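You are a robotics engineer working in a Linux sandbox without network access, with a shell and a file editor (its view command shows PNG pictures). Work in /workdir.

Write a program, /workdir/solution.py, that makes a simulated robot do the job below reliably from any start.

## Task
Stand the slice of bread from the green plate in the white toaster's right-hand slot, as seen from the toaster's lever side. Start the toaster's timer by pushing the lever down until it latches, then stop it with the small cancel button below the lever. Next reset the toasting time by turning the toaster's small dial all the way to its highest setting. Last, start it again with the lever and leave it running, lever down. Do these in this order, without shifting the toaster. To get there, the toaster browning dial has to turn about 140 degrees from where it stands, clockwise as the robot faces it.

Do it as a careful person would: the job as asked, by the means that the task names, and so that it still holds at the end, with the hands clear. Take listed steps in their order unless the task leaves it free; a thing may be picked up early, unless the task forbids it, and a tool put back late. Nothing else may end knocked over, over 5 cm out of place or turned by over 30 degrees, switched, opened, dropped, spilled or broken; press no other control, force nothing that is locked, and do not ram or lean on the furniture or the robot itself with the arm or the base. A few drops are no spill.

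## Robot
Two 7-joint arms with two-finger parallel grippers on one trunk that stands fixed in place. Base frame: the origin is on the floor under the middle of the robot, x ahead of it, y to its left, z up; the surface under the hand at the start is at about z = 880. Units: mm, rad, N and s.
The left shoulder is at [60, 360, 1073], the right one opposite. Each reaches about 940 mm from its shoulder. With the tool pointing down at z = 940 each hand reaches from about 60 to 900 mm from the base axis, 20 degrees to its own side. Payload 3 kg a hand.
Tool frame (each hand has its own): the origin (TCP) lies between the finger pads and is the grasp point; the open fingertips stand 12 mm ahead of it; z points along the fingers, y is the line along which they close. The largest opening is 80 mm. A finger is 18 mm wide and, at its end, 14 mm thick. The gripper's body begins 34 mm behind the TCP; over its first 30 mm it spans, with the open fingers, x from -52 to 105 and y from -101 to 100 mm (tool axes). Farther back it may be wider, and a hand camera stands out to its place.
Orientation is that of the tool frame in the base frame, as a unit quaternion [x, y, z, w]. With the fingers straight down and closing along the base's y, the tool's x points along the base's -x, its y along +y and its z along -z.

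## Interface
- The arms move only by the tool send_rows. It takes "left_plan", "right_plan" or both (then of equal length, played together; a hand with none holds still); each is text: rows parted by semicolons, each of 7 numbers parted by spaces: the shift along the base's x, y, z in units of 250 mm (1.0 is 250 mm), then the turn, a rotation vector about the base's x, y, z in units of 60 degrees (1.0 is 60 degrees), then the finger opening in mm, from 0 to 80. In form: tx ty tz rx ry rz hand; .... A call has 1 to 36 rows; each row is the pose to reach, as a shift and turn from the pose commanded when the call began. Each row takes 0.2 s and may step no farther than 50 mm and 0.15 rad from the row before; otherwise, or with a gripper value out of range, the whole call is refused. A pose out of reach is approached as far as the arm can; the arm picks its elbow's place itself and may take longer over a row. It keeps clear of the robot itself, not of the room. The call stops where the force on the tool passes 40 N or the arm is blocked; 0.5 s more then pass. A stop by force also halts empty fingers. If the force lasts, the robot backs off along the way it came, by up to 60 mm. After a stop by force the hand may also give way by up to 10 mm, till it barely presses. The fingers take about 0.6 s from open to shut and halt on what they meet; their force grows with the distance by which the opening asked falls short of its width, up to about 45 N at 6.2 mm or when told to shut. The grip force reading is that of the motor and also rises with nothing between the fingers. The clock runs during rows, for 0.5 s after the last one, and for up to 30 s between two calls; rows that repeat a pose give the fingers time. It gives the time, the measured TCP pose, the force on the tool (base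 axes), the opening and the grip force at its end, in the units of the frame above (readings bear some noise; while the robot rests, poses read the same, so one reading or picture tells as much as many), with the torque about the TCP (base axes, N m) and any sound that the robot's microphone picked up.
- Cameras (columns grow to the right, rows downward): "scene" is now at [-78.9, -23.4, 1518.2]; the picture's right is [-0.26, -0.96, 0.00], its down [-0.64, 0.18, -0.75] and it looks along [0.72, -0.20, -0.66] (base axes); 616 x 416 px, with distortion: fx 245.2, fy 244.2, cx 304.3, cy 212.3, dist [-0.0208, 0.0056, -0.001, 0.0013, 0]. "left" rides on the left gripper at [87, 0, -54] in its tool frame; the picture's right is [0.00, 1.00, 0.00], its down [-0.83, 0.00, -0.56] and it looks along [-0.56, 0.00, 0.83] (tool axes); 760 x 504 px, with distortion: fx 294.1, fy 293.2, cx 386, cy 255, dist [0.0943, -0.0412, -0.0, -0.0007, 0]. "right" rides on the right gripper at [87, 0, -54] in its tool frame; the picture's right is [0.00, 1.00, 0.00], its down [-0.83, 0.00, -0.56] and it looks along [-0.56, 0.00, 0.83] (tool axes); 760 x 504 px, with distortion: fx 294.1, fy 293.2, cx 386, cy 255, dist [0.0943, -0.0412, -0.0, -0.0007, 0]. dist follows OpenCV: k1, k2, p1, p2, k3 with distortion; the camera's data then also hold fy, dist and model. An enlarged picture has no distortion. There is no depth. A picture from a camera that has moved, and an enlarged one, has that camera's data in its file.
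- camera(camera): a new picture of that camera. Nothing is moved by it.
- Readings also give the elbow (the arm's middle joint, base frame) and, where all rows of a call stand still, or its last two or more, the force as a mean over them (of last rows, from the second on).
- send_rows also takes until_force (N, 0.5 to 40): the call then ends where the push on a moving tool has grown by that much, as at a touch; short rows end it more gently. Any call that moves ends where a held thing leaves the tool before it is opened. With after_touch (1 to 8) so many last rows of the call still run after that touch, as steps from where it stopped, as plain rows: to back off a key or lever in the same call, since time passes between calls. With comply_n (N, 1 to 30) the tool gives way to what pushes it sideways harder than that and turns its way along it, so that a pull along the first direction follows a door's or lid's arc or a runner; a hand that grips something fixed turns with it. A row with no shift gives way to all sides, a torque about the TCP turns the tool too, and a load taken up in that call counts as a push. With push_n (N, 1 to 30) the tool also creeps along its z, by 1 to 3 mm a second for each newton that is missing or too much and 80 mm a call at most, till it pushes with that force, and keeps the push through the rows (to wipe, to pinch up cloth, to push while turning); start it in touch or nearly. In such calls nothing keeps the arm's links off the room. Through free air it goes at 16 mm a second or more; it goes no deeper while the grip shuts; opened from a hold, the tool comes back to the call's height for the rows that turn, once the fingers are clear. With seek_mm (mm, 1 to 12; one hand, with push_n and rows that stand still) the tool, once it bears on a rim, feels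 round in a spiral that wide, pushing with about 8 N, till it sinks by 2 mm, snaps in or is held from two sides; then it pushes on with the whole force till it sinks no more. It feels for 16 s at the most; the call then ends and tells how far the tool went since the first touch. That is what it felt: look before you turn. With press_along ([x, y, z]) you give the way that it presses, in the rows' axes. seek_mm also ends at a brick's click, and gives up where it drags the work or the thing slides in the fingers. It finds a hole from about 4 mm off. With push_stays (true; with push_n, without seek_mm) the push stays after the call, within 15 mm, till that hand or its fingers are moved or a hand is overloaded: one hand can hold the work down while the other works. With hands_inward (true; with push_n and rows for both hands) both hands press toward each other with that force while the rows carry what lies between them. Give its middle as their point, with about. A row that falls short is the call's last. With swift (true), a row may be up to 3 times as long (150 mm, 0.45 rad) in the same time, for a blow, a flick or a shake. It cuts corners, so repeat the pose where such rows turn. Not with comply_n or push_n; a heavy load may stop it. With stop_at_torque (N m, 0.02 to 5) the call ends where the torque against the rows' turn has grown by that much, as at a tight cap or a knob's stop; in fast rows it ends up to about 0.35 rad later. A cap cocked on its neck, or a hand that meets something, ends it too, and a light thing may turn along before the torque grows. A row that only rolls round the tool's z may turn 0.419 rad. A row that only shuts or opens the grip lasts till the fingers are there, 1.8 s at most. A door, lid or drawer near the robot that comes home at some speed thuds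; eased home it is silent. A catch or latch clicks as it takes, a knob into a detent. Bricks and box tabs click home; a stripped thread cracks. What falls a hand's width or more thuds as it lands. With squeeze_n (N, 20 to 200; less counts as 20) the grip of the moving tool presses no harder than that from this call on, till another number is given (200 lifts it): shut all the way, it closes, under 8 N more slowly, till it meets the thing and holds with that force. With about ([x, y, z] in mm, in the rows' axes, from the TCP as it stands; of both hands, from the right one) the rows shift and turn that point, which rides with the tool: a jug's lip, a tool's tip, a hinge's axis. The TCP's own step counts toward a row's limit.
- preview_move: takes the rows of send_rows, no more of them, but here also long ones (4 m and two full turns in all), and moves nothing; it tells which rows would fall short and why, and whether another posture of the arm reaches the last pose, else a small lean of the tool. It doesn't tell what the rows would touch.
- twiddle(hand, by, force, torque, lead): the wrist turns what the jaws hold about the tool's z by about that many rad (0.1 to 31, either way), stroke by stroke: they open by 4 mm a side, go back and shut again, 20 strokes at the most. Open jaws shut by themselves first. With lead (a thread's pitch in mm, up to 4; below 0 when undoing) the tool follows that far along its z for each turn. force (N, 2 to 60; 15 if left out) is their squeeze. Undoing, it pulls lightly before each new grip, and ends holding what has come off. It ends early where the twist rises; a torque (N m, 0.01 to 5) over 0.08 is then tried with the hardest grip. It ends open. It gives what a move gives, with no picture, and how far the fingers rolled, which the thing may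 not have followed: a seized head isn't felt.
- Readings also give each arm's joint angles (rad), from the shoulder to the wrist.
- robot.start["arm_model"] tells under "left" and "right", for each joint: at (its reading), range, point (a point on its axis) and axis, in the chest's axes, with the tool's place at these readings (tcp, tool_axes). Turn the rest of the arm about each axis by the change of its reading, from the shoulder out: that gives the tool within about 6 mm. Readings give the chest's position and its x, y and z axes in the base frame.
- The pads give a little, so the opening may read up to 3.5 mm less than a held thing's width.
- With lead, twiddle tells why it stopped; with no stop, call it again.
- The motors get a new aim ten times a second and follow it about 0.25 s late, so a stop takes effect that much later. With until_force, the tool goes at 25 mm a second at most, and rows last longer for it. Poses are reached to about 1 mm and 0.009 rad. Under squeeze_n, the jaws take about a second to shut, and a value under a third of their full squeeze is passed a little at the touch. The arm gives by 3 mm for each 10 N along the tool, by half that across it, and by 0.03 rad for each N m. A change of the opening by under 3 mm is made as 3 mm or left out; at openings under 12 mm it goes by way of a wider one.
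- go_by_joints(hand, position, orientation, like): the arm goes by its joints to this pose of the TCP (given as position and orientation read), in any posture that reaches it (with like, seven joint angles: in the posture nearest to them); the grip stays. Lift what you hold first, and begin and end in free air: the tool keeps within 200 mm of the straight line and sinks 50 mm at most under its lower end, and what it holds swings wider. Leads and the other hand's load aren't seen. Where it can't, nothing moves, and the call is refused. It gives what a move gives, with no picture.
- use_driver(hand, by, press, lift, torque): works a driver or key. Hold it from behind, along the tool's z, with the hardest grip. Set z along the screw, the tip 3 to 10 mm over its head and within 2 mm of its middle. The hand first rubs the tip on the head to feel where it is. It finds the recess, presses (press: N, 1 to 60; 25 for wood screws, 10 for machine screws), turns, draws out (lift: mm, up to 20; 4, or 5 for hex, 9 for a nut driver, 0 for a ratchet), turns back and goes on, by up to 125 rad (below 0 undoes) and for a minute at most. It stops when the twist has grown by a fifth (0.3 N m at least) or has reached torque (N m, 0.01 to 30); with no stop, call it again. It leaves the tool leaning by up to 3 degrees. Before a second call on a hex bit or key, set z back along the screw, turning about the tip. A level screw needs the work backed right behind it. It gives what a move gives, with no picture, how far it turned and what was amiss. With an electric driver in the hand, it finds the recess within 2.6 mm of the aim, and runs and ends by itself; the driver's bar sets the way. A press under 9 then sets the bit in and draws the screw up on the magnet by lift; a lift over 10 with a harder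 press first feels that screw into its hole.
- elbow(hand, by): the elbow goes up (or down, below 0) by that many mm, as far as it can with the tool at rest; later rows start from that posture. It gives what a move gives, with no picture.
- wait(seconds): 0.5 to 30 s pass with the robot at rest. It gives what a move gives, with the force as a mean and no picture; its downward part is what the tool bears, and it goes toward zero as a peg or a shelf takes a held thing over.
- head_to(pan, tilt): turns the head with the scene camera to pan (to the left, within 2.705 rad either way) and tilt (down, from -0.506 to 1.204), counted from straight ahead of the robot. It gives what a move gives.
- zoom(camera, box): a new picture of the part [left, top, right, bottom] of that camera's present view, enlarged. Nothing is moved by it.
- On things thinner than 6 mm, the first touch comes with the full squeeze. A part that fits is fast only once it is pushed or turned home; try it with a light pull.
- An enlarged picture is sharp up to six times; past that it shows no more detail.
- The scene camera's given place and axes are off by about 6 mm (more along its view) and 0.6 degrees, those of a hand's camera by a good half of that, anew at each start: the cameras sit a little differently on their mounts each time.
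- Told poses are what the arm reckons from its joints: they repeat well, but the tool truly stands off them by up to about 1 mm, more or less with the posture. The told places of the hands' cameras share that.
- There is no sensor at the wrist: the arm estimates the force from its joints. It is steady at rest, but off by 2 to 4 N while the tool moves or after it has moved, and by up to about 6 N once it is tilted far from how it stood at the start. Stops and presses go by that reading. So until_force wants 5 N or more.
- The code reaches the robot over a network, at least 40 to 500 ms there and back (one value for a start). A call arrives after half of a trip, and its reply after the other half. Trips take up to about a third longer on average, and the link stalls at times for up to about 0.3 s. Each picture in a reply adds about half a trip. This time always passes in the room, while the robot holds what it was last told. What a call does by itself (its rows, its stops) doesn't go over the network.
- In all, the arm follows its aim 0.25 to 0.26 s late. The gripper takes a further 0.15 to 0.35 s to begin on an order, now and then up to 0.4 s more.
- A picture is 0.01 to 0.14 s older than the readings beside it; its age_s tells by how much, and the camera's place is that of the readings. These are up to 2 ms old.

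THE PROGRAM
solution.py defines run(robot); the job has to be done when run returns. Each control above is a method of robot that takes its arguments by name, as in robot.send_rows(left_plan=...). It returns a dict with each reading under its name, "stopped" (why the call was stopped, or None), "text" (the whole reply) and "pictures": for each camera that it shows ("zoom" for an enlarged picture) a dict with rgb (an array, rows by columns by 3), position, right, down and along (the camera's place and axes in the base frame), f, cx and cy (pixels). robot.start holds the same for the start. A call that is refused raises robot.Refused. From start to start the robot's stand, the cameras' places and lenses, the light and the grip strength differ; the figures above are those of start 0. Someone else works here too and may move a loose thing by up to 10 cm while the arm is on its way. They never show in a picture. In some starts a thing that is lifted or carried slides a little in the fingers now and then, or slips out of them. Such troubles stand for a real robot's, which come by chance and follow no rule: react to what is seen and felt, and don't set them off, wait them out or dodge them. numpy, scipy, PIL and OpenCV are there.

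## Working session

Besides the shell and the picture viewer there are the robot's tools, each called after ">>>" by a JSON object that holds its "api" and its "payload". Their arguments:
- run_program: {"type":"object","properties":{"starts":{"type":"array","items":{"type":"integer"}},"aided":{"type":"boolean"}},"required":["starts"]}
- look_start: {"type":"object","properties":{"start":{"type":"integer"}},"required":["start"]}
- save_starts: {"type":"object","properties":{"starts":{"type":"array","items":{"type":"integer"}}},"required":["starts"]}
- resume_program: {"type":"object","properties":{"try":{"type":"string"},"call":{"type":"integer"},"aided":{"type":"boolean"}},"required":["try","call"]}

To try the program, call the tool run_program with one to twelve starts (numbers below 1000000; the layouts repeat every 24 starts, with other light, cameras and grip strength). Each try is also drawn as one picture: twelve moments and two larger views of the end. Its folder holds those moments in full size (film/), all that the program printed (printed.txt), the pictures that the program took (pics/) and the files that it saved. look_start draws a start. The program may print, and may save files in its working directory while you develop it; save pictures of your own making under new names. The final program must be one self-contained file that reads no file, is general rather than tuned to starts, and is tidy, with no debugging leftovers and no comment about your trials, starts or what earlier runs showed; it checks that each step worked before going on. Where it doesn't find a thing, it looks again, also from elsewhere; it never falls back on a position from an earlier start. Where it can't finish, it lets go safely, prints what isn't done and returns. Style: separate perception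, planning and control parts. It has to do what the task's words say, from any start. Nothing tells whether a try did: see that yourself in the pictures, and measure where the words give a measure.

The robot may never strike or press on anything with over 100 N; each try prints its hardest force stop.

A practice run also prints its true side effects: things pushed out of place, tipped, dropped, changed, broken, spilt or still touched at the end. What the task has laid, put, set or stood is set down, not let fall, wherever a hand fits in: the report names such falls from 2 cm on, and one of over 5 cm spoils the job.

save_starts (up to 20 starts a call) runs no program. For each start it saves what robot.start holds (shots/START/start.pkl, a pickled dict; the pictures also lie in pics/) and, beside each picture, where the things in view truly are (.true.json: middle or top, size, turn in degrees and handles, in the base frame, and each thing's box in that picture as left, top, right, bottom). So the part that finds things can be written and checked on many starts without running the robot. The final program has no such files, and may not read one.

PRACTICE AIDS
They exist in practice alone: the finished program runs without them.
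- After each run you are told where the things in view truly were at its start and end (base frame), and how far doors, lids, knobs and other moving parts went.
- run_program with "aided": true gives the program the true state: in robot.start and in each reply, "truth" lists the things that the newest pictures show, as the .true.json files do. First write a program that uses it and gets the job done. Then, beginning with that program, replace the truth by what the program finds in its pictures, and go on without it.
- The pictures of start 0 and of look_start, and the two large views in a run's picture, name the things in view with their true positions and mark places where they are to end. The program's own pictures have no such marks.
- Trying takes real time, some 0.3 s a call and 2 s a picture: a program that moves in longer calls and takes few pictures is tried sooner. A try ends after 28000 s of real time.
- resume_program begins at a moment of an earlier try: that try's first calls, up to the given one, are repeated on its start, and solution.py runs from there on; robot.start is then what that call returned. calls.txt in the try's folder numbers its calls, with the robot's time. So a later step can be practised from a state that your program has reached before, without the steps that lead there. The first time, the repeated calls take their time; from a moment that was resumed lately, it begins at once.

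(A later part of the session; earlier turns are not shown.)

```bash
cd /workdir && ls && cat mk.sh && wc -l src/* && cat src/a_head.py src/b_view.py src/bb_fingers.py
```

```text
dev
mk.sh
pics
runs
shots
solution.py
src
src_019
src_020
start0
v
#!/bin/bash
cd /workdir; cat src/*.py > solution.py; [ "$1" = final ] || cat dev/hook.py >> solution.py; python -c "import ast;ast.parse(open('solution.py').read())"; wc -l solution.py
  155 src/a_head.py
   72 src/b_view.py
   34 src/bb_fingers.py
  167 src/c_toaster.py
  130 src/d_bread.py
  181 src/e_plan.py
  115 src/f_control.py
  344 src/g_job.py
 1198 total
"""Stand a slice of bread in a toaster's right slot, start it, cancel it, turn it up fully and start it again.

The file has four parts: geometry and object models, perception, planning, and control; the job at the
end strings them together. Lengths are in mm and angles in degrees, in the robot's base frame.
"""
from dataclasses import dataclass, replace

import cv2
import numpy as np
from scipy import ndimage, optimize
from scipy.spatial.transform import Rotation

# ======================================================================================================
# Geometry and object models
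# ======================================================================================================

X, Y, Z = np.eye(3)
COUNTER_Z = 880.0


def vec(*values):
    return np.array(values, float)


def unit(vector):
    return np.asarray(vector, float) / np.linalg.norm(vector)


def turn(axis, degrees):
    return Rotation.from_rotvec(unit(axis) * np.radians(degrees))


def heading(degrees):
    """The level unit vector that many degrees to the left of straight ahead."""
    return turn(Z, degrees).apply(X)


def lifted(points, z):
    """The points moved to height z."""
    points = np.array(points, float)
    points[..., 2] = z
    return points


def fingers_down(lean=0.0, yaw=0.0):
    """Tool orientation with the fingers down, leaning forward by lean, the camera on the near side."""
    return turn(Z, yaw) * turn(Y, 180.0 - lean)


@dataclass
class Pose:
    position: np.ndarray
    rotation: Rotation

    def shifted(self, shift):
        return Pose(self.position + shift, self.rotation)

    def turned(self, rotation, about):
        return Pose(about + rotation.apply(self.position - about), rotation * self.rotation)

    def axis(self, axis):
        return self.rotation.apply(axis)

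    def point(self, local):
        return self.position + local @ self.rotation.as_matrix().T

    def local(self, points):
        return self.rotation.inv().apply(points - self.position)

    def gap(self, other):
        """Distance and angle to another pose."""
        angle = np.degrees((other.rotation * self.rotation.inv()).magnitude())
        return float(np.linalg.norm(other.position - self.position)), float(angle)

    def blend(self, other, share):
        step = (other.rotation * self.rotation.inv()).as_rotvec() * share
        return Pose(self.position + (other.position - self.position) * share,
                    Rotation.from_rotvec(step) * self.rotation)


class Toaster(Pose):
    """The toaster's frame: on the counter under the middle of its lever side, x inward, y to the left."""
    HEIGHT = 190.0
    SLOT_SPAN = (52.0, 218.0)
    SLOT_OFFSET = 28.0
    SLOT_HALF_WIDTH = 16.0
    SLOT_FRAME = 8.0
    SLOT_FLOOR = 119.0
    LEVER_UP = vec(-25.5, 0.0, 158.0)
    LEVER_HALF_HEIGHT = 6.0
    LEVER_TRAVEL = 76.0
    BUTTON = vec(-4.5, 30.0, 38.0)
    BUTTON_RADIUS = 6.0
    BUTTON_TRAVEL = 2.0
    DIAL = vec(-11.5, -30.0, 38.0)
    DIAL_RADIUS = 11.8
    DIAL_HIGHEST = 250.0

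    @classmethod
    def at(cls, x, y, yaw):
        return cls(vec(x, y, COUNTER_Z), turn(Z, yaw))

    def moved(self, local_shift):
        return Toaster(self.point(local_shift), self.rotation)

    @property
    def yaw(self):
        return float(np.degrees(self.rotation.as_rotvec()[2]))


@dataclass
class Worktop:
    """What the bread can lie on: the counter behind its front edge, and the plate."""
    edge_point: np.ndarray
    inward: np.ndarray
    plate: np.ndarray
    PLATE_RADIUS = 110.0
    RIM_Z = COUNTER_Z + 25.0
    WELL_RADIUS = 62.0
    WELL_Z = COUNTER_Z + 11.0

    def depth(self, points):
        """How far behind the counter's edge points lie."""
        return (points - self.edge_point) @ self.inward

    def from_plate(self, points):
        return np.linalg.norm((points - self.plate)[..., :2], axis=-1)

    def height(self, points):
        """The height of the surface under points; 0 over the floor."""
        radius = self.from_plate(points)
        dish = np.interp(radius, (self.WELL_RADIUS, self.PLATE_RADIUS), (self.WELL_Z, self.RIM_Z))
        return np.where(radius <= self.PLATE_RADIUS, dish, np.where(self.depth(points) >= 0, COUNTER_Z, 0.0))


@dataclass
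class Bread:
    """A slice lying flat; its axis is the one of its two that points more nearly away from the robot."""
    centre: np.ndarray
    yaw: float
    length: float
    width: float
    THICKNESS = 12.0
    AREA = 9800.0

    def along(self, distance):
        return self.centre + np.multiply.outer(distance, heading(self.yaw))


class Trouble(Exception):
    """A step that could not be done or confirmed."""


class BreadLost(Trouble):
    """The slice is not where it should be; it has to be looked for again."""


# ======================================================================================================
# Perception
# ======================================================================================================

class View:
    """A picture with its camera model."""

    def __init__(self, picture, shift=(0.0, 0.0, 0.0)):
        self.rgb = np.asarray(picture["rgb"], np.float32)
        self.position = np.asarray(picture["position"], float) + shift
        self.axes = np.array([picture["right"], picture["down"], picture["along"]], float)
        self.focal = vec(picture["f"], picture.get("fy") or picture["f"])
        self.middle = vec(picture["cx"], picture["cy"])
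        self.lens = np.zeros(5) if picture.get("dist") is None else np.asarray(picture["dist"], float)
        self.size = vec(self.rgb.shape[1], self.rgb.shape[0])

    def pixels(self, points):
        """Where points appear; those behind the camera or far to its side land outside the picture."""
        seen = (np.asarray(points, float) - self.position) @ self.axes.T
        x, y = np.moveaxis(seen[..., :2] / np.maximum(seen[..., 2:], 1e-3), -1, 0)
        k1, k2, p1, p2, k3 = self.lens
        r2 = np.minimum(x * x + y * y, 2.6)
        radial = 1 + r2 * (k1 + r2 * (k2 + r2 * k3))
        bent = np.stack([x * radial + 2 * p1 * x * y + p2 * (r2 + 2 * x * x),
                         y * radial + 2 * p2 * x * y + p1 * (r2 + 2 * y * y)], -1)
        return np.where((seen[..., 2:] > 5) & (r2[..., None] < 2.6), bent * self.focal + self.middle, -100.0)

    def shows(self, points):
        pixels = self.pixels(points)
        return np.all((pixels >= 0) & (pixels <= self.size - 1), axis=-1)

    def sample(self, points, image=None):
        """The picture's values (or those of an image of its size) at a 2D array of points; 0 outside."""
        pixels = np.clip(self.pixels(points), -100, 10000).astype(np.float32)
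        return cv2.remap(self.rgb if image is None else image, pixels, None, cv2.INTER_LINEAR)

    def box(self, points):
        """The part of the picture around the points, as left, top, right, bottom."""
        pixels = np.clip(self.pixels(points), 0, self.size)
        return [int(v) for v in (*pixels.min(0), *pixels.max(0))]


def sheet(centre, rows_along, columns_along, half_rows, half_columns, step):
    """A rectangular grid of points around centre, for straightening the picture of a plane."""
    rows = np.arange(-half_rows, half_rows + step / 2, step)
    columns = np.arange(-half_columns, half_columns + step / 2, step)
    return centre + rows[:, None, None] * rows_along + columns[None, :, None] * columns_along


def blur(image, sigma):
    return cv2.GaussianBlur(np.asarray(image, np.float32), (0, 0), sigma)


def opened(mask, size):
    disc = cv2.getStructuringElement(cv2.MORPH_ELLIPSE, (size, size))
    return cv2.morphologyEx(mask.astype(np.uint8), cv2.MORPH_OPEN, disc) > 0


def blobs(mask):
    """The connected parts of a mask, largest first."""
    labels, count = ndimage.label(mask)
    order = np.argsort(-np.bincount(labels.ravel(), minlength=count + 1)[1:])
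    return [labels == k + 1 for k in order[:12]]


def border(mask):
    """Row and column indices along the outer border of a mask's largest part."""
    contours, _ = cv2.findContours(mask.astype(np.uint8), cv2.RETR_EXTERNAL, cv2.CHAIN_APPROX_NONE)
    columns, rows = max(contours, key=cv2.contourArea)[:, 0].T
    return rows, columns
def line(start, end, count):
    return np.linspace(np.array(start, float), np.array(end, float), count)


# ---- where a hand camera truly sits ------------------------------------------------------------------

def pad_pattern(opening, margin):
    """Point pairs in the tool frame, dark and light, across the seams between finger pads and fingers."""
    corner = vec(9.0, opening / 2 + 9.3, -4.6)
    seams = ((line(corner + (0, 0, 3), corner + (0, 0, 14), 8), Y),
             (line(corner + (0, -1.5, -1.4), corner + (0, -7.5, -6.9), 8), unit((0, 1, -1.1))))
    return np.array([((seam - margin * outward) * (1, side, 1), (seam + margin * outward) * (1, side, 1))
                     for seam, outward in seams for side in (-1, 1)])


def camera_shift(view, hand, opening):
    """The correction, in the tool frame, to a hand camera's place that puts the fingers where they are seen."""
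    brightness = np.log(blur(view.rgb.mean(-1), 1.0) + 15)

    def contrast(shifts, margin):
        pattern = pad_pattern(opening, margin)
        points = pattern.reshape(-1, 3) - np.atleast_2d(shifts)[:, None]
        values = view.sample(hand.point(points), brightness)
        values = values.reshape(len(points), *pattern.shape[:3])
        return np.tanh(values[:, :, 1] - values[:, :, 0]).mean((1, 2))

    steps = np.arange(-13.5, 14, 1.5)
    shifts = np.stack(np.meshgrid(steps, steps, steps), -1).reshape(-1, 3)
    rough = shifts[np.argmax(contrast(shifts, 1.8))]
    best = optimize.minimize(lambda shift: -contrast(shift, 0.5)[0], rough, method="Nelder-Mead",
                             options={"initial_simplex": rough + np.vstack([0 * X, np.eye(3)]), "xatol": 0.02})
    return best.x if -best.fun > 0.2 else None
```

```bash
cd /workdir && cat src/c_toaster.py src/d_bread.py
```

```text
# ---- the toaster -------------------------------------------------------------------------------------

def ring(centre, radius, count=12):
    angles = np.linspace(0, 2 * np.pi, count, endpoint=False)
    return centre + radius * np.stack([0 * angles, np.sin(angles), np.cos(angles)], -1)


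def slot_pattern(margin):
    """Pairs of point sets, dark and white, that lie a margin to either side of the slots' edges."""
    top, (near, far) = Toaster.HEIGHT, Toaster.SLOT_SPAN
    outer = Toaster.SLOT_OFFSET + Toaster.SLOT_HALF_WIDTH - margin
    frame = Toaster.SLOT_OFFSET + Toaster.SLOT_HALF_WIDTH + Toaster.SLOT_FRAME + min(margin, 5)
    pairs = []
    for side in (-1, 1):
        middle = side * Toaster.SLOT_OFFSET
        for start, end in ((near + 10, (near + far) / 2), ((near + far) / 2, far - 10)):
            pairs.append((line((start, side * outer, top), (end, side * outer, top), 6),
                          line((start, side * frame, top), (end, side * frame, top), 6)))
        for edge, inward in ((near, 1), (far, -1)):
            dark, white = edge + inward * (margin + 2), edge - inward * (margin + 10)
            pairs.append((line((dark, middle - 6, top), (dark, middle + 6, top), 6),
                          line((white, middle - 6, top), (white, middle + 6, top), 6)))
    return np.array(pairs)


def frame_pattern(margin):
    """Pairs of point sets, darker and lighter, across both borders of the metal frame round the slots."""
    near, far = Toaster.SLOT_SPAN
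    side = Toaster.SLOT_OFFSET + Toaster.SLOT_HALF_WIDTH
    stops = np.linspace(near + 4, far - 4, 6)
    edges = [((a, sign * side), (b, sign * side), sign * Y) for a, b in zip(stops, stops[1:]) for sign in (-1, 1)]
    edges += [((end, sign * 18), (end, sign * 38), outward) for end, outward in ((near, -X), (far, X))
              for sign in (-1, 1)]
    return np.array([[line((*start, Toaster.HEIGHT), (*end, Toaster.HEIGHT), 6) + (border + step) * outward
                      for step in (-margin, margin)]
                     for start, end, outward in edges for border in (0, Toaster.SLOT_FRAME)])


def front_pattern():
    """Pairs of point sets, dark and white, for the dial, the button and the lever's track."""
    def beside(centre, reach):
        return np.concatenate([line(centre + (0, side * reach, -3), centre + (0, side * reach, 3), 3)
                               for side in (-1, 1)])
    on_face = vec(0, 1, 1)
    return np.array([(ring(Toaster.DIAL + 4 * X, 4, 6), beside(Toaster.DIAL * on_face, 22)),
                     (ring(Toaster.BUTTON, 1.5, 6), beside(Toaster.BUTTON * on_face, 16)),
                     (line((0, 0, 95), (0, 0, 125), 6), beside(vec(0, 0, 110), 25))])


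def pattern_contrast(view, whiteness, pattern, placements):
    """For each placement (x, y, yaw) and pair of the pattern, the contrast between white and dark."""
    placements = np.atleast_2d(placements)
    yaw = np.radians(placements[:, 2:])
    u, v, w = pattern.reshape(-1, 3).T
    points = np.stack([placements[:, :1] + u * np.cos(yaw) - v * np.sin(yaw),
                       placements[:, 1:2] + u * np.sin(yaw) + v * np.cos(yaw),
                       COUNTER_Z + w + 0 * yaw], -1)
    values = view.sample(points, whiteness).reshape(len(placements), *pattern.shape[:3])
    dark, white = values[:, :, 0].mean(-1), values[:, :, 1].mean(-1)
    inside = values.min((2, 3)) > 0
    return inside * (white - dark) / (white + dark + 30)


def fit_pattern(view, pattern, placement, sigma, reach):
    """The nearby placement that suits the pattern best, and its score; a reach of 0 holds that value."""
    whiteness = blur(view.rgb.min(-1), sigma) + 1
    simplex = placement + np.vstack([np.zeros(3), np.diag(reach)])
    best = optimize.minimize(lambda p: -pattern_contrast(view, whiteness, pattern, p).mean(), placement,
                             method="Nelder-Mead", options={"initial_simplex": simplex, "xatol": 0.05})
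    return best.x, -best.fun


def search_pattern(view, pattern, xs, ys, yaws):
    """The six best of a grid of placements."""
    placements = np.stack(np.meshgrid(xs, ys, yaws), -1).reshape(-1, 3).astype(float)
    whiteness = blur(view.rgb.min(-1), 1.0) + 1
    scores = np.concatenate([pattern_contrast(view, whiteness, pattern, part).mean(1)
                             for part in np.array_split(placements, len(placements) // 4000 + 1)])
    return placements[np.argsort(-scores)[:6]]


def find_toaster(view):
    """Search the whole counter for the toaster's slots and controls."""
    slots = slot_pattern(10.0)
    whole = np.concatenate([slots, front_pattern()])
    guesses = search_pattern(view, slots, np.arange(480, 900, 10), np.arange(-500, 500, 7), np.arange(-30, 31, 10))
    placement, score = max((fit_pattern(view, whole, guess, 0.8, (6, 6, 3)) for guess in guesses),
                           key=lambda fit: fit[1])
    return Toaster.at(*placement) if score > 0.3 else None


def locate_slots(view, toaster):
    """The toaster's place from a close view of its top: near where it was, or wherever it fits better."""
    def best_near(pattern, placement, reach, step, swing):
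        offsets = np.arange(-reach, reach + 1, step)
        x, y, yaw = placement
        return search_pattern(view, pattern, x + offsets, y + offsets, yaw + np.linspace(-swing, swing, 11))[0]

    before = vec(*toaster.position[:2], toaster.yaw)
    guesses = (before, best_near(slot_pattern(8.0), before, 120, 6, 20))
    fits = [fit_pattern(view, frame_pattern(1.5), best_near(frame_pattern(2.5), guess, 24, 1.5, 7), 0.8, (1, 1, 0.5))
            for guess in guesses]
    placement, score = max(fits, key=lambda fit: fit[1])
    return Toaster.at(*placement) if score > 0.14 else None


def control_pattern(margin):
    """Pairs of point sets, dark and white, a margin to either side of the outlines of dial and button."""
    pairs = []
    for front, radius in ((Toaster.DIAL, Toaster.DIAL_RADIUS), (Toaster.BUTTON, Toaster.BUTTON_RADIUS)):
        for outward, depth, across in ((Y, 0.5, Z), (-Y, 0.5, Z), (Z, 0.0, Y), (-Z, 1.0, Y)):
            middle = front * (depth, 1, 1) + line(-0.2 * radius * across, 0.2 * radius * across, 5)
            pairs.append((middle + (radius - margin) * outward, middle + (radius + margin) * outward))
    return np.array(pairs)


def locate_controls(view, toaster):
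    """The toaster's place from a close view of its lever side, taken from above the dial."""
    x, y, _ = toaster.position
    placement = search_pattern(view, control_pattern(4.0), x + np.arange(-30, 31, 3), y + np.arange(-40, 41, 2),
                               [toaster.yaw])[0]
    for margin in (2.0, 0.8):
        placement, score = fit_pattern(view, control_pattern(margin), placement, 1.0, (2, 1, 0))
    return Toaster.at(*placement) if score > 0.15 else None


def lever_travel(view, toaster):
    """How far down the lever stands, as a share of its travel; None if it isn't seen."""
    drops = np.arange(-10.0, Toaster.LEVER_TRAVEL + 11)
    knob = Toaster.LEVER_UP - drops[:, None, None] * Z

    def whiteness(offsets):
        points = knob + np.multiply.outer(offsets, Y)
        return view.sample(toaster.point(points)).min(-1).mean(1)

    sides = [(whiteness(side * np.arange(8, 16)), whiteness(side * np.arange(22, 29))) for side in (-1, 1)]
    contrast = np.min([(white - dark) / (white + dark + 30) for dark, white in sides], axis=0)
    contrast = ndimage.uniform_filter1d(contrast, 7)
    return drops[np.argmax(contrast)] / Toaster.LEVER_TRAVEL if contrast.max() > 0.15 else None


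def find_dial(view, toaster):
    """The middle of the dial's face and the angle of its white mark, clockwise from the top; or None."""
    step = 0.1
    grid = sheet(toaster.point(Toaster.DIAL), toaster.axis(Z), toaster.axis(-Y), 20, 20, step)
    face = blur(view.sample(grid).mean(-1), 1.5)
    black, white = np.percentile(face, (10, 55))
    lightness = (face - black) / (white - black + 1)
    circles = [cv2.minEnclosingCircle(np.argwhere(disc).astype(np.float32))
               for level in (0.08, 0.12, 0.18, 0.3) for disc in blobs(opened(lightness < level, 21))[:1]]
    circles = [circle for circle in circles if abs(circle[1] * step - Toaster.DIAL_RADIUS) < 1.5]
    if not circles:
        return None
    (row, column), radius = circles[0]
    rows, columns = np.indices(face.shape)
    offsets = rows - row + 1j * (columns - column)
    marks = blobs(opened((lightness > 0.3) & (np.abs(offsets) < 0.85 * radius), 9))
    if not marks:
        return None
    mark = offsets[marks[0]]
    outward = np.sqrt(np.sum((mark - mark.mean()) ** 2))
    outward *= np.sign((outward / mark.mean()).real)
    return grid[round(row), round(column)], (np.degrees(np.angle(outward)) + 50) % 360 - 50


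# ---- the plate, the counter and the bread ------------------------------------------------------------

def is_green(rgb):
    red, green, blue = np.moveaxis(rgb, -1, 0)
    return (green > 1.7 * red + 8) & (green > 1.15 * blue + 4)


def find_plate(view, around, reach):
    """The middle of the green plate, from the circle of its rim."""
    step = max(1.0, reach / 200)
    grid = sheet(lifted(around, Worktop.RIM_Z), X, Y, reach, reach, step)
    green = is_green(view.sample(grid))
    half = Worktop.PLATE_RADIUS + 20
    radius = np.linalg.norm(sheet(0 * X, X, Y, half, half, step), axis=-1) - Worktop.PLATE_RADIUS
    inner, outer = (radius > -20) & (radius < 0), (radius > 0) & (radius < 20)
    match = cv2.filter2D(green.astype(np.float32), -1, inner / inner.sum() - outer / outer.sum(),
                         borderType=cv2.BORDER_CONSTANT)
    if match.max() < 0.3:
        return None
    centre = grid[np.unravel_index(np.argmax(blur(match, 1.0)), match.shape)]
    rim = grid[green & ~ndimage.binary_erosion(green)]
    rim = rim[np.abs(np.linalg.norm(rim - centre, axis=1) - Worktop.PLATE_RADIUS) < 12, :2]
    circle = optimize.least_squares(lambda c: np.linalg.norm(rim - c[:2], axis=1) - c[2],
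                                    [*centre[:2], Worktop.PLATE_RADIUS], loss="cauchy").x
    return vec(*circle[:2], Worktop.RIM_Z)


def find_counter_edge(view, around):
    """A point on the counter's front edge and the way inward: where the stone's speckle begins."""
    best = (0.0, None)
    for yaw in np.arange(-24, 25, 2):
        grid = sheet(lifted(around, COUNTER_Z), heading(yaw), heading(yaw + 90), 260, 260, 2.0)
        colours = view.sample(grid)
        brightness = np.log(colours.sum(-1) + 40)
        speckle = np.minimum(np.abs(brightness - cv2.medianBlur(brightness, 5)), 0.1)
        speckle *= colours[..., 1] > 0.6 * colours[..., 0]
        usable = ndimage.binary_erosion(view.shows(grid) & ~is_green(colours), iterations=3)
        total, count = (np.convolve(rows.sum(1), np.ones(10), "valid") for rows in (speckle * usable, usable))
        level = total / np.maximum(count, 1)
        rise = np.where(np.minimum(count[10:], count[:-10]) > 500, (level[10:] + 0.01) / (level[:-10] + 0.01), 0)
        row = int(np.argmax(rise))
        if rise[row] > best[0]:
            best = (rise[row], (grid[row + 10, grid.shape[1] // 2], heading(yaw)))
    return best[1] if best[0] > 1.8 else None


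def slice_from_outline(outline):
    """Centre, axis and size of a roughly rectangular outline."""
    sides = (np.roll(outline, -12, 0) - outline)[:, :2] @ (1, 1j)
    yaw = float(np.degrees(np.angle(np.sum(np.abs(sides) * np.exp(4j * np.angle(sides)))) / 4))
    own = turn(Z, -yaw).apply(outline)
    low, high = own.min(0), own.max(0)
    return Bread(turn(Z, yaw).apply((low + high) / 2), yaw, *(high - low)[:2])


def find_bread(view, worktop, plane, reach):
    """The slice whose upper face lies in a plane, within reach of its origin: pale, slice-sized, crust-rimmed."""
    step = max(1.0, reach / 250)
    grid = sheet(plane.position, plane.axis(X), plane.axis(Y), reach, reach, step)
    colours, shown = view.sample(grid), view.shows(grid)
    stone = shown & ~is_green(colours)
    if stone.sum() < 500:
        return None
    red, green, blue = np.moveaxis(colours + 1, -1, 0)
    ground = np.median(red[stone])
    found = []
    for level in np.geomspace(0.85, 2.2, 8):
        for whitest in (0.92, 0.8):
            pale = (red > level * ground) & (green > 0.45 * red) & (green < 1.08 * red) & (blue < whitest * red)
            for part in blobs(opened(pale, int(15 / step) | 1)):
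                part = ndimage.binary_fill_holes(part)
                area = part.sum() * step ** 2
                if not 0.8 < area / Bread.AREA < 1.35 or not shown[ndimage.binary_dilation(part)].all():
                    continue
                bread = slice_from_outline(grid[border(part)])
                inside = ndimage.binary_erosion(part, iterations=int(8 / step))
                crust_rimmed = np.median((blue / red)[border(part)]) < 0.9 * np.median((blue / red)[inside])
                slice_sized = all(90 < side < 130 for side in (bread.length, bread.width))
                if crust_rimmed and slice_sized and worktop.depth(bread.centre) > -10:
                    found.append((area / (bread.length * bread.width), bread))
    squarest = [bread for _, bread in sorted(found, key=lambda entry: -entry[0])[:len(found) // 2 + 1]]
    return sorted(squarest, key=lambda bread: bread.length * bread.width)[len(squarest) // 2] if found else None


def still_lies(view, bread, face):
    """Whether a slice is where it was seen: pale just inside its far and side edges, darker just outside."""
    half = vec(bread.length, bread.width, 0) / 2
    contrasts = []
    for outward, across in ((X, Y), (Y, X), (-Y, X)):
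        edge = outward * half + line(-0.4 * across * half, 0.4 * across * half, 15)
        band = face.point(edge + np.multiply.outer((-17, -13, 8, 11), outward)[:, None])
        shown = view.shows(band).all(0)
        if shown.sum() >= 4:
            red = view.sample(band)[:, shown, 0]
            contrasts.append(red[:2].mean() / (red[2:].mean() + 1))
    return len(contrasts) >= 2 and min(contrasts) > 1.3


def hides_pads(view, hand):
    """Whether something bread-coloured hides the black pads of the nearly shut fingers from the hand's camera."""
    pads = sheet(vec(9, 0, 3), Z, Y, 6, 10, 1.0)
    red, _, blue = np.moveaxis(view.sample(hand.point(pads[:, np.abs(pads[0, :, 1]) > 4])), -1, 0)
    return np.mean(red - blue > 45) > 0.3


def crust_offset(view, start, end, across):
    """How far along across, from the line between two points, a slice is seen edge-on; None if none is."""
    offsets = np.arange(-40, 40.1, 0.5)
    colours = view.sample(line(start, end, 25)[:, None] + offsets[:, None] * across)
    red, green, blue = np.moveaxis(colours + 1, -1, 0)
    crust = (green > 0.42 * red) & (green < 0.85 * red) & (blue < 0.6 * green) & (red > 20)
    profile = np.median(crust * (red - blue), axis=0)
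    inside = ndimage.uniform_filter1d(profile, 23)
    beside = np.maximum(np.roll(inside, 30), np.roll(inside, -30))
    best = np.argmax(np.where(np.abs(offsets) <= 25, inside - beside, -np.inf))
    return offsets[best] if inside[best] > 1.5 * beside[best] + 10 else None


def hanging_offset(view, hand, upper, lower):
    """How far to the hand's left the held slice hangs, between two depths under the grip."""
    near_edge = hand.position - 50 * np.cross(hand.axis(Y), Z)
    return crust_offset(view, near_edge - upper * Z, near_edge - lower * Z, hand.axis(Y))


def stands_in_right_slot(view, toaster):
    """Whether a slice's edge runs along the right slot, above the toaster's top."""
    start, end = (toaster.point(vec(inward, -Toaster.SLOT_OFFSET, Toaster.HEIGHT + 35)) for inward in (95, 160))
    return crust_offset(view, start, end, toaster.axis(Y)) is not None
```

```bash
cd /workdir && cat src/e_plan.py src/f_control.py
```

```text
# ======================================================================================================
# Planning
# ======================================================================================================

OPEN = 80.0
PUSH_OPENING = 24.0
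SCOOP_OPENING, PINCH_OPENING, PINCH_SHUT = 52.0, 36.0, 5.0
RELEASE_OPENING = 60.0
BUTTON_OPENING = 30.0
DIAL_OPENING, DIAL_SHUT = 34.0, 19.0

TIP_AHEAD = 12.0
TIP_CORNER = 14.5
FINGER_THICKNESS = 14.0
CAMERA_PLACE = vec(87.0, 0.0, -54.0)

OVERHANG = 31.0
PINCH_STRETCH = 5.0
SLOT_LEAN = 34.0
FRONT_LEAN = 44.0
DIAL_LEAN = 41.0
DIAL_STROKE = (-14.0, 15.0)
LOW_ELBOW_Z = 1220.0

RIGHT_REST = Pose(vec(540, -380, 1230), fingers_down())
LEFT_REST = Pose(vec(390, 250, 1190), fingers_down())
LEVEL = Rotation.from_matrix(np.column_stack([Y, Z, X]))
LEVEL_POSTURE = [1.1, 0.5, 0.1, 2.35, -2.2, 1.6, 1.3]
LEVEL_YAW_LIMIT = ((-30, 20, 170), (-35, -28, 8))  # by y, how far to the right the level left hand can point
ELBOW_OUT_POSTURE = [-0.7, 0.4, 1.4, 1.7, -0.6, 1.3, 0.8]


def route(start, waypoints, step, eased):
    """Poses through the waypoints, at most step apart; eased ones start and end slowly."""
    corners = [start, *waypoints]
    gaps = [a.gap(b) for a, b in zip(corners, corners[1:])]
    marks = np.cumsum([0.0] + [max(distance / step, angle / 7.5, 1e-3) for distance, angle in gaps])
    count = int(np.ceil(marks[-1] * (1.5 if eased else 1.0)))
    shares = np.arange(1, count + 1) / count
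    if eased:
        shares = shares ** 2 * (3 - 2 * shares)
    places = np.interp(shares * marks[-1], marks, np.arange(len(corners)))
    legs = np.minimum(places.astype(int), len(gaps) - 1)
    return [corners[leg].blend(corners[leg + 1], place - leg) for leg, place in zip(legs, places)]


def camera_above(point, height):
    """The hand pose that puts its camera straight above a point."""
    rotation = fingers_down(-12.0)
    return Pose(point + height * Z - rotation.apply(CAMERA_PLACE), rotation)


# ---- getting the slice off the plate -----------------------------------------------------------------

def upper_face(bread, worktop):
    """The plane of the slice's upper face, as it bridges the highest points under its two halves."""
    near, far = np.linspace(-bread.length / 2, -1, 28)[:, None], np.linspace(1, bread.length / 2, 28)
    near_height, far_height = worktop.height(bread.along(near)), worktop.height(bread.along(far))
    slopes = (far_height - near_height) / (far - near)
    heights = near_height - slopes * near
    resting = np.argmax(heights)
    sagging_tilt = 0.8 * np.clip(np.degrees(np.arctan(slopes.flat[resting])), -17, 17)
    return Pose(lifted(bread.centre, max(heights.flat[resting], COUNTER_Z) + Bread.THICKNESS),
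                turn(Z, bread.yaw) * turn(Y, -sagging_tilt))


def overhang(bread, worktop):
    """How far the slice's near end juts past the plate's rim, or past the counter's edge where the rim is far
    from that; below 0 while it is short of there."""
    distances = np.arange(bread.length / 2, -600, -1.0)
    points = bread.along(distances)
    on_plate = worktop.from_plate(points) <= Worktop.PLATE_RADIUS
    ledge = np.argmax(worktop.depth(points) < 0)
    if on_plate.any():
        rim = np.flatnonzero(on_plate)[-1]
        if worktop.depth(points[rim]) < 22:
            ledge = rim
    return bread.length / 2 + distances[ledge]


def push_poses(bread, worktop, distance):
    """Fingertip poses that slide the slice toward the robot from behind, just clear of what it lies on."""
    yaw = np.clip(bread.yaw, -15, 20)
    rear = bread.along(bread.length / 2)
    footprint = sheet(0 * X, heading(yaw), heading(yaw + 90), 9, PUSH_OPENING / 2 + FINGER_THICKNESS, 2.0)
    poses = []
    for travel in np.linspace(22, 9 - distance, int(distance / 4) + 5):
        point = rear + travel * heading(yaw)
        floor = max(worktop.height(point + footprint).max(), COUNTER_Z)
        poses.append(Pose(lifted(point, floor + 3 + TIP_AHEAD), fingers_down(yaw=yaw)))
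    return poses


def pinch_depth(bread, worktop):
    """How far in from the slice's end the grip can go with the fingertips clear of the ledge."""
    return float(np.clip(overhang(bread, worktop) - TIP_AHEAD - 7, 7, 16))


def pinch_pose(bread, worktop):
    """The level grip on the jutting end, slanted so that the slice later hangs square under the leaning hand."""
    face = upper_face(bread, worktop)
    point = face.point(vec(pinch_depth(bread, worktop) - bread.length / 2, 0, -Bread.THICKNESS / 2))
    slant = max(min(bread.yaw - SLOT_LEAN, 0), np.interp(point[1], *LEVEL_YAW_LIMIT)) - bread.yaw
    return Pose(point, face.rotation * turn(Z, slant) * LEVEL)


def scoop_pose(grip, back):
    """On the way to the grip, low enough for the lower finger to pass under an end that droops."""
    return grip.shifted(-back * unit(lifted(grip.axis(Z), 0)) - 7 * Z)


def standby_pose(point, worktop):
    """Where the level hand waits: out in front of the counter's edge, across from a point if it reaches there."""
    point = vec(point[0], min(point[1], -50), point[2])
    place = point - worktop.inward * (worktop.depth(point) + 100)
    return Pose(lifted(place, COUNTER_Z + 45), turn(Z, -20) * LEVEL)


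def lift_poses(grip, bread):
    """Raise the gripped end round the far one until the slice hangs, turning it in line with the slots.

    Doing both at once keeps the hand from passing through the forearm's line, where the wrist would flip."""
    far_end = lifted(bread.along(bread.length / 2), grip.position[2] - 12)
    poses = []
    for share in np.linspace(0, 1, 13):
        rotation = turn(Z, share * (90 - bread.yaw)) * turn(heading(bread.yaw + 90), share * 84)
        poses.append(grip.turned(rotation, far_end).shifted(share * 21 * Z))
    return poses


# ---- working the toaster -----------------------------------------------------------------------------

def toaster_pose(toaster, place, lean):
    """A hand pose, leaning toward the toaster, at a place given in the toaster's frame."""
    return Pose(toaster.point(np.array(place, float)), fingers_down(lean, toaster.yaw))


def slot_pose(toaster, height, inward=125.0, left=0.0):
    """The hand in line with the right slot, at a height over the counter."""
    return toaster_pose(toaster, (inward, left - Toaster.SLOT_OFFSET, height), SLOT_LEAN)


def top_view_pose(toaster):
    return toaster_pose(toaster, (20, 0, Toaster.HEIGHT + 155), 15.0)


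def front_view_pose(toaster):
    return toaster_pose(toaster, (-90, 0, 112), FRONT_LEAN)


def face_pose(toaster, gap):
    """Shut fingertips that far from the bare face between dial and button."""
    return toaster_pose(toaster, (-TIP_CORNER - gap, 2, Toaster.DIAL[2] + 6), FRONT_LEAN)


def lever_pose(toaster, drop, gap=6.0):
    """Shut fingertips on the lever when it is down by drop, a gap from the face."""
    height = Toaster.LEVER_UP[2] + Toaster.LEVER_HALF_HEIGHT + TIP_CORNER - drop
    return toaster_pose(toaster, (-TIP_CORNER - gap, 0, height), FRONT_LEAN)


def button_pose(toaster, gap):
    """The right fingertip that far from the button; the hand stays beside the way of the rising lever."""
    offset = vec(-TIP_CORNER - gap, (BUTTON_OPENING + FINGER_THICKNESS) / 2, 2)
    return toaster_pose(toaster, Toaster.BUTTON + offset, FRONT_LEAN)


def dial_pose(toaster, roll, back=0.0):
    """The fingertips to both sides of the dial, rolled clockwise round its axis and drawn back."""
    upright = toaster_pose(toaster, Toaster.DIAL + (-5 - back, 0, 2.5), DIAL_LEAN)
    return upright.turned(turn(toaster.axis(X), roll), toaster.point(Toaster.DIAL))


def dial_strokes(angle):
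    """Equal strokes, as rolls from and to, that add up to angle."""
    first, last = DIAL_STROKE
    count = int(np.ceil(angle / (last - first)))
    share = angle / count / (last - first)
    return [(first * share, last * share)] * count


# ======================================================================================================
# Control
# ======================================================================================================

class Link:
    """The robot and its newest readings."""

    def __init__(self, robot):
        self.robot = robot
        self.readings = dict(robot.start)

    def call(self, control, **arguments):
        try:
            reply = getattr(self.robot, control)(**arguments)
        except self.robot.Refused as refusal:
            raise Trouble(f"{control} was refused: {refusal}") from refusal
        self.readings.update(reply)
        return reply

    def picture(self, camera):
        return self.call("camera", camera=camera)["pictures"][camera]


class Arm:
    """One arm with its gripper and camera."""

    def __init__(self, link, side):
        self.link, self.side = link, side
        self.aim = self.pose
        self.aim_is_guess = False
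        self.opening = min(OPEN, self.reading("grip_width"))
        self.camera_shift = np.zeros(3)

    def reading(self, name):
        return self.link.readings[f"{self.side}_{name}"]

    @property
    def pose(self):
        return Pose(np.array(self.reading("position"), float), Rotation.from_quat(self.reading("orientation")))

    def calibrate(self, picture):
        shift = camera_shift(View(picture), self.pose, self.reading("grip_width"))
        if shift is not None:
            self.camera_shift = shift
        return shift is not None

    def view(self, picture=None):
        picture = picture or self.link.picture(self.side)
        return View(picture, self.pose.rotation.apply(self.camera_shift))

    def close_view(self, points):
        """An enlarged view of the part of the picture around the points."""
        reply = self.link.call("zoom", camera=self.side, box=self.view().box(points))
        return self.view(reply["pictures"]["zoom"])

    def send(self, poses, **stops):
        """Play one call's rows; gives why they ended early, or None."""
        rows = [[*(pose.position - self.aim.position) / 250,
                 *(pose.rotation * self.aim.rotation.inv()).as_rotvec() / np.radians(60), self.opening]
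                for pose in poses]
        plan = ";".join(" ".join(f"{value:.5f}" for value in row) for row in rows)
        reply = self.link.call("send_rows", **{f"{self.side}_plan": plan}, **stops)
        why = reply["stopped"] or ("out of reach" if "out of reach" in reply["text"] else None)
        self.aim = self.pose if why or self.aim_is_guess else poses[-1]
        self.aim_is_guess = bool(why)
        return why

    def move(self, *waypoints, opening=None, step=40.0, touch=None):
        """Go through the waypoints; with touch (N), gives False where a push of that size ends the way.

        The robot may report a soft thing as gone while it is still held, so that stop doesn't end the way;
        the grip force tells afterwards."""
        if opening is not None:
            self.opening = opening
        poses = route(self.aim, waypoints, step, eased=touch is None)
        stops = {} if touch is None else {"until_force": touch}
        for _ in range(len(poses) + 3):
            why = self.send(poses[:36], **stops)
            if why is None:
                poses = poses[36:]
                if not poses:
                    return True
            elif "left the tool" in why:
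                nearest = int(np.argmin([sum(self.aim.gap(pose)) for pose in poses[:36]]))
                poses = route(self.aim, poses[min(nearest + 1, len(poses) - 1):], step, eased=touch is None)
            elif touch is not None and why != "out of reach":
                return False
            else:
                raise Trouble(f"the {self.side} arm stopped: {why}")
        raise Trouble(f"the {self.side} arm doesn't get to its goal")

    def swing(self, pose, posture):
        """Go to a pose by the joints, into the posture nearest to the given one."""
        reply = self.link.call("go_by_joints", hand=self.side, position=pose.position.tolist(),
                               orientation=pose.rotation.as_quat().tolist(), like=posture)
        self.aim = self.pose if reply["stopped"] else pose
        if self.pose.gap(pose)[0] > 5:
            raise Trouble(f"the {self.side} arm doesn't get into its posture")

    def lower_elbow(self, height, outward_posture):
        """Bring the elbow down on the side that the posture has it on; needs free air round the hand."""
        if self.reading("elbow")[2] > height + 60:
            self.swing(self.aim, outward_posture)
            self.link.call("elbow", hand=self.side, by=height - self.reading("elbow")[2])

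    def back_out(self, distance):
        self.move(self.aim.shifted(-distance * self.aim.axis(Z)))

    def grip(self, opening):
        self.opening = opening
        for _ in range(3):
            if self.send([self.aim] * 3) is None:
                return
```

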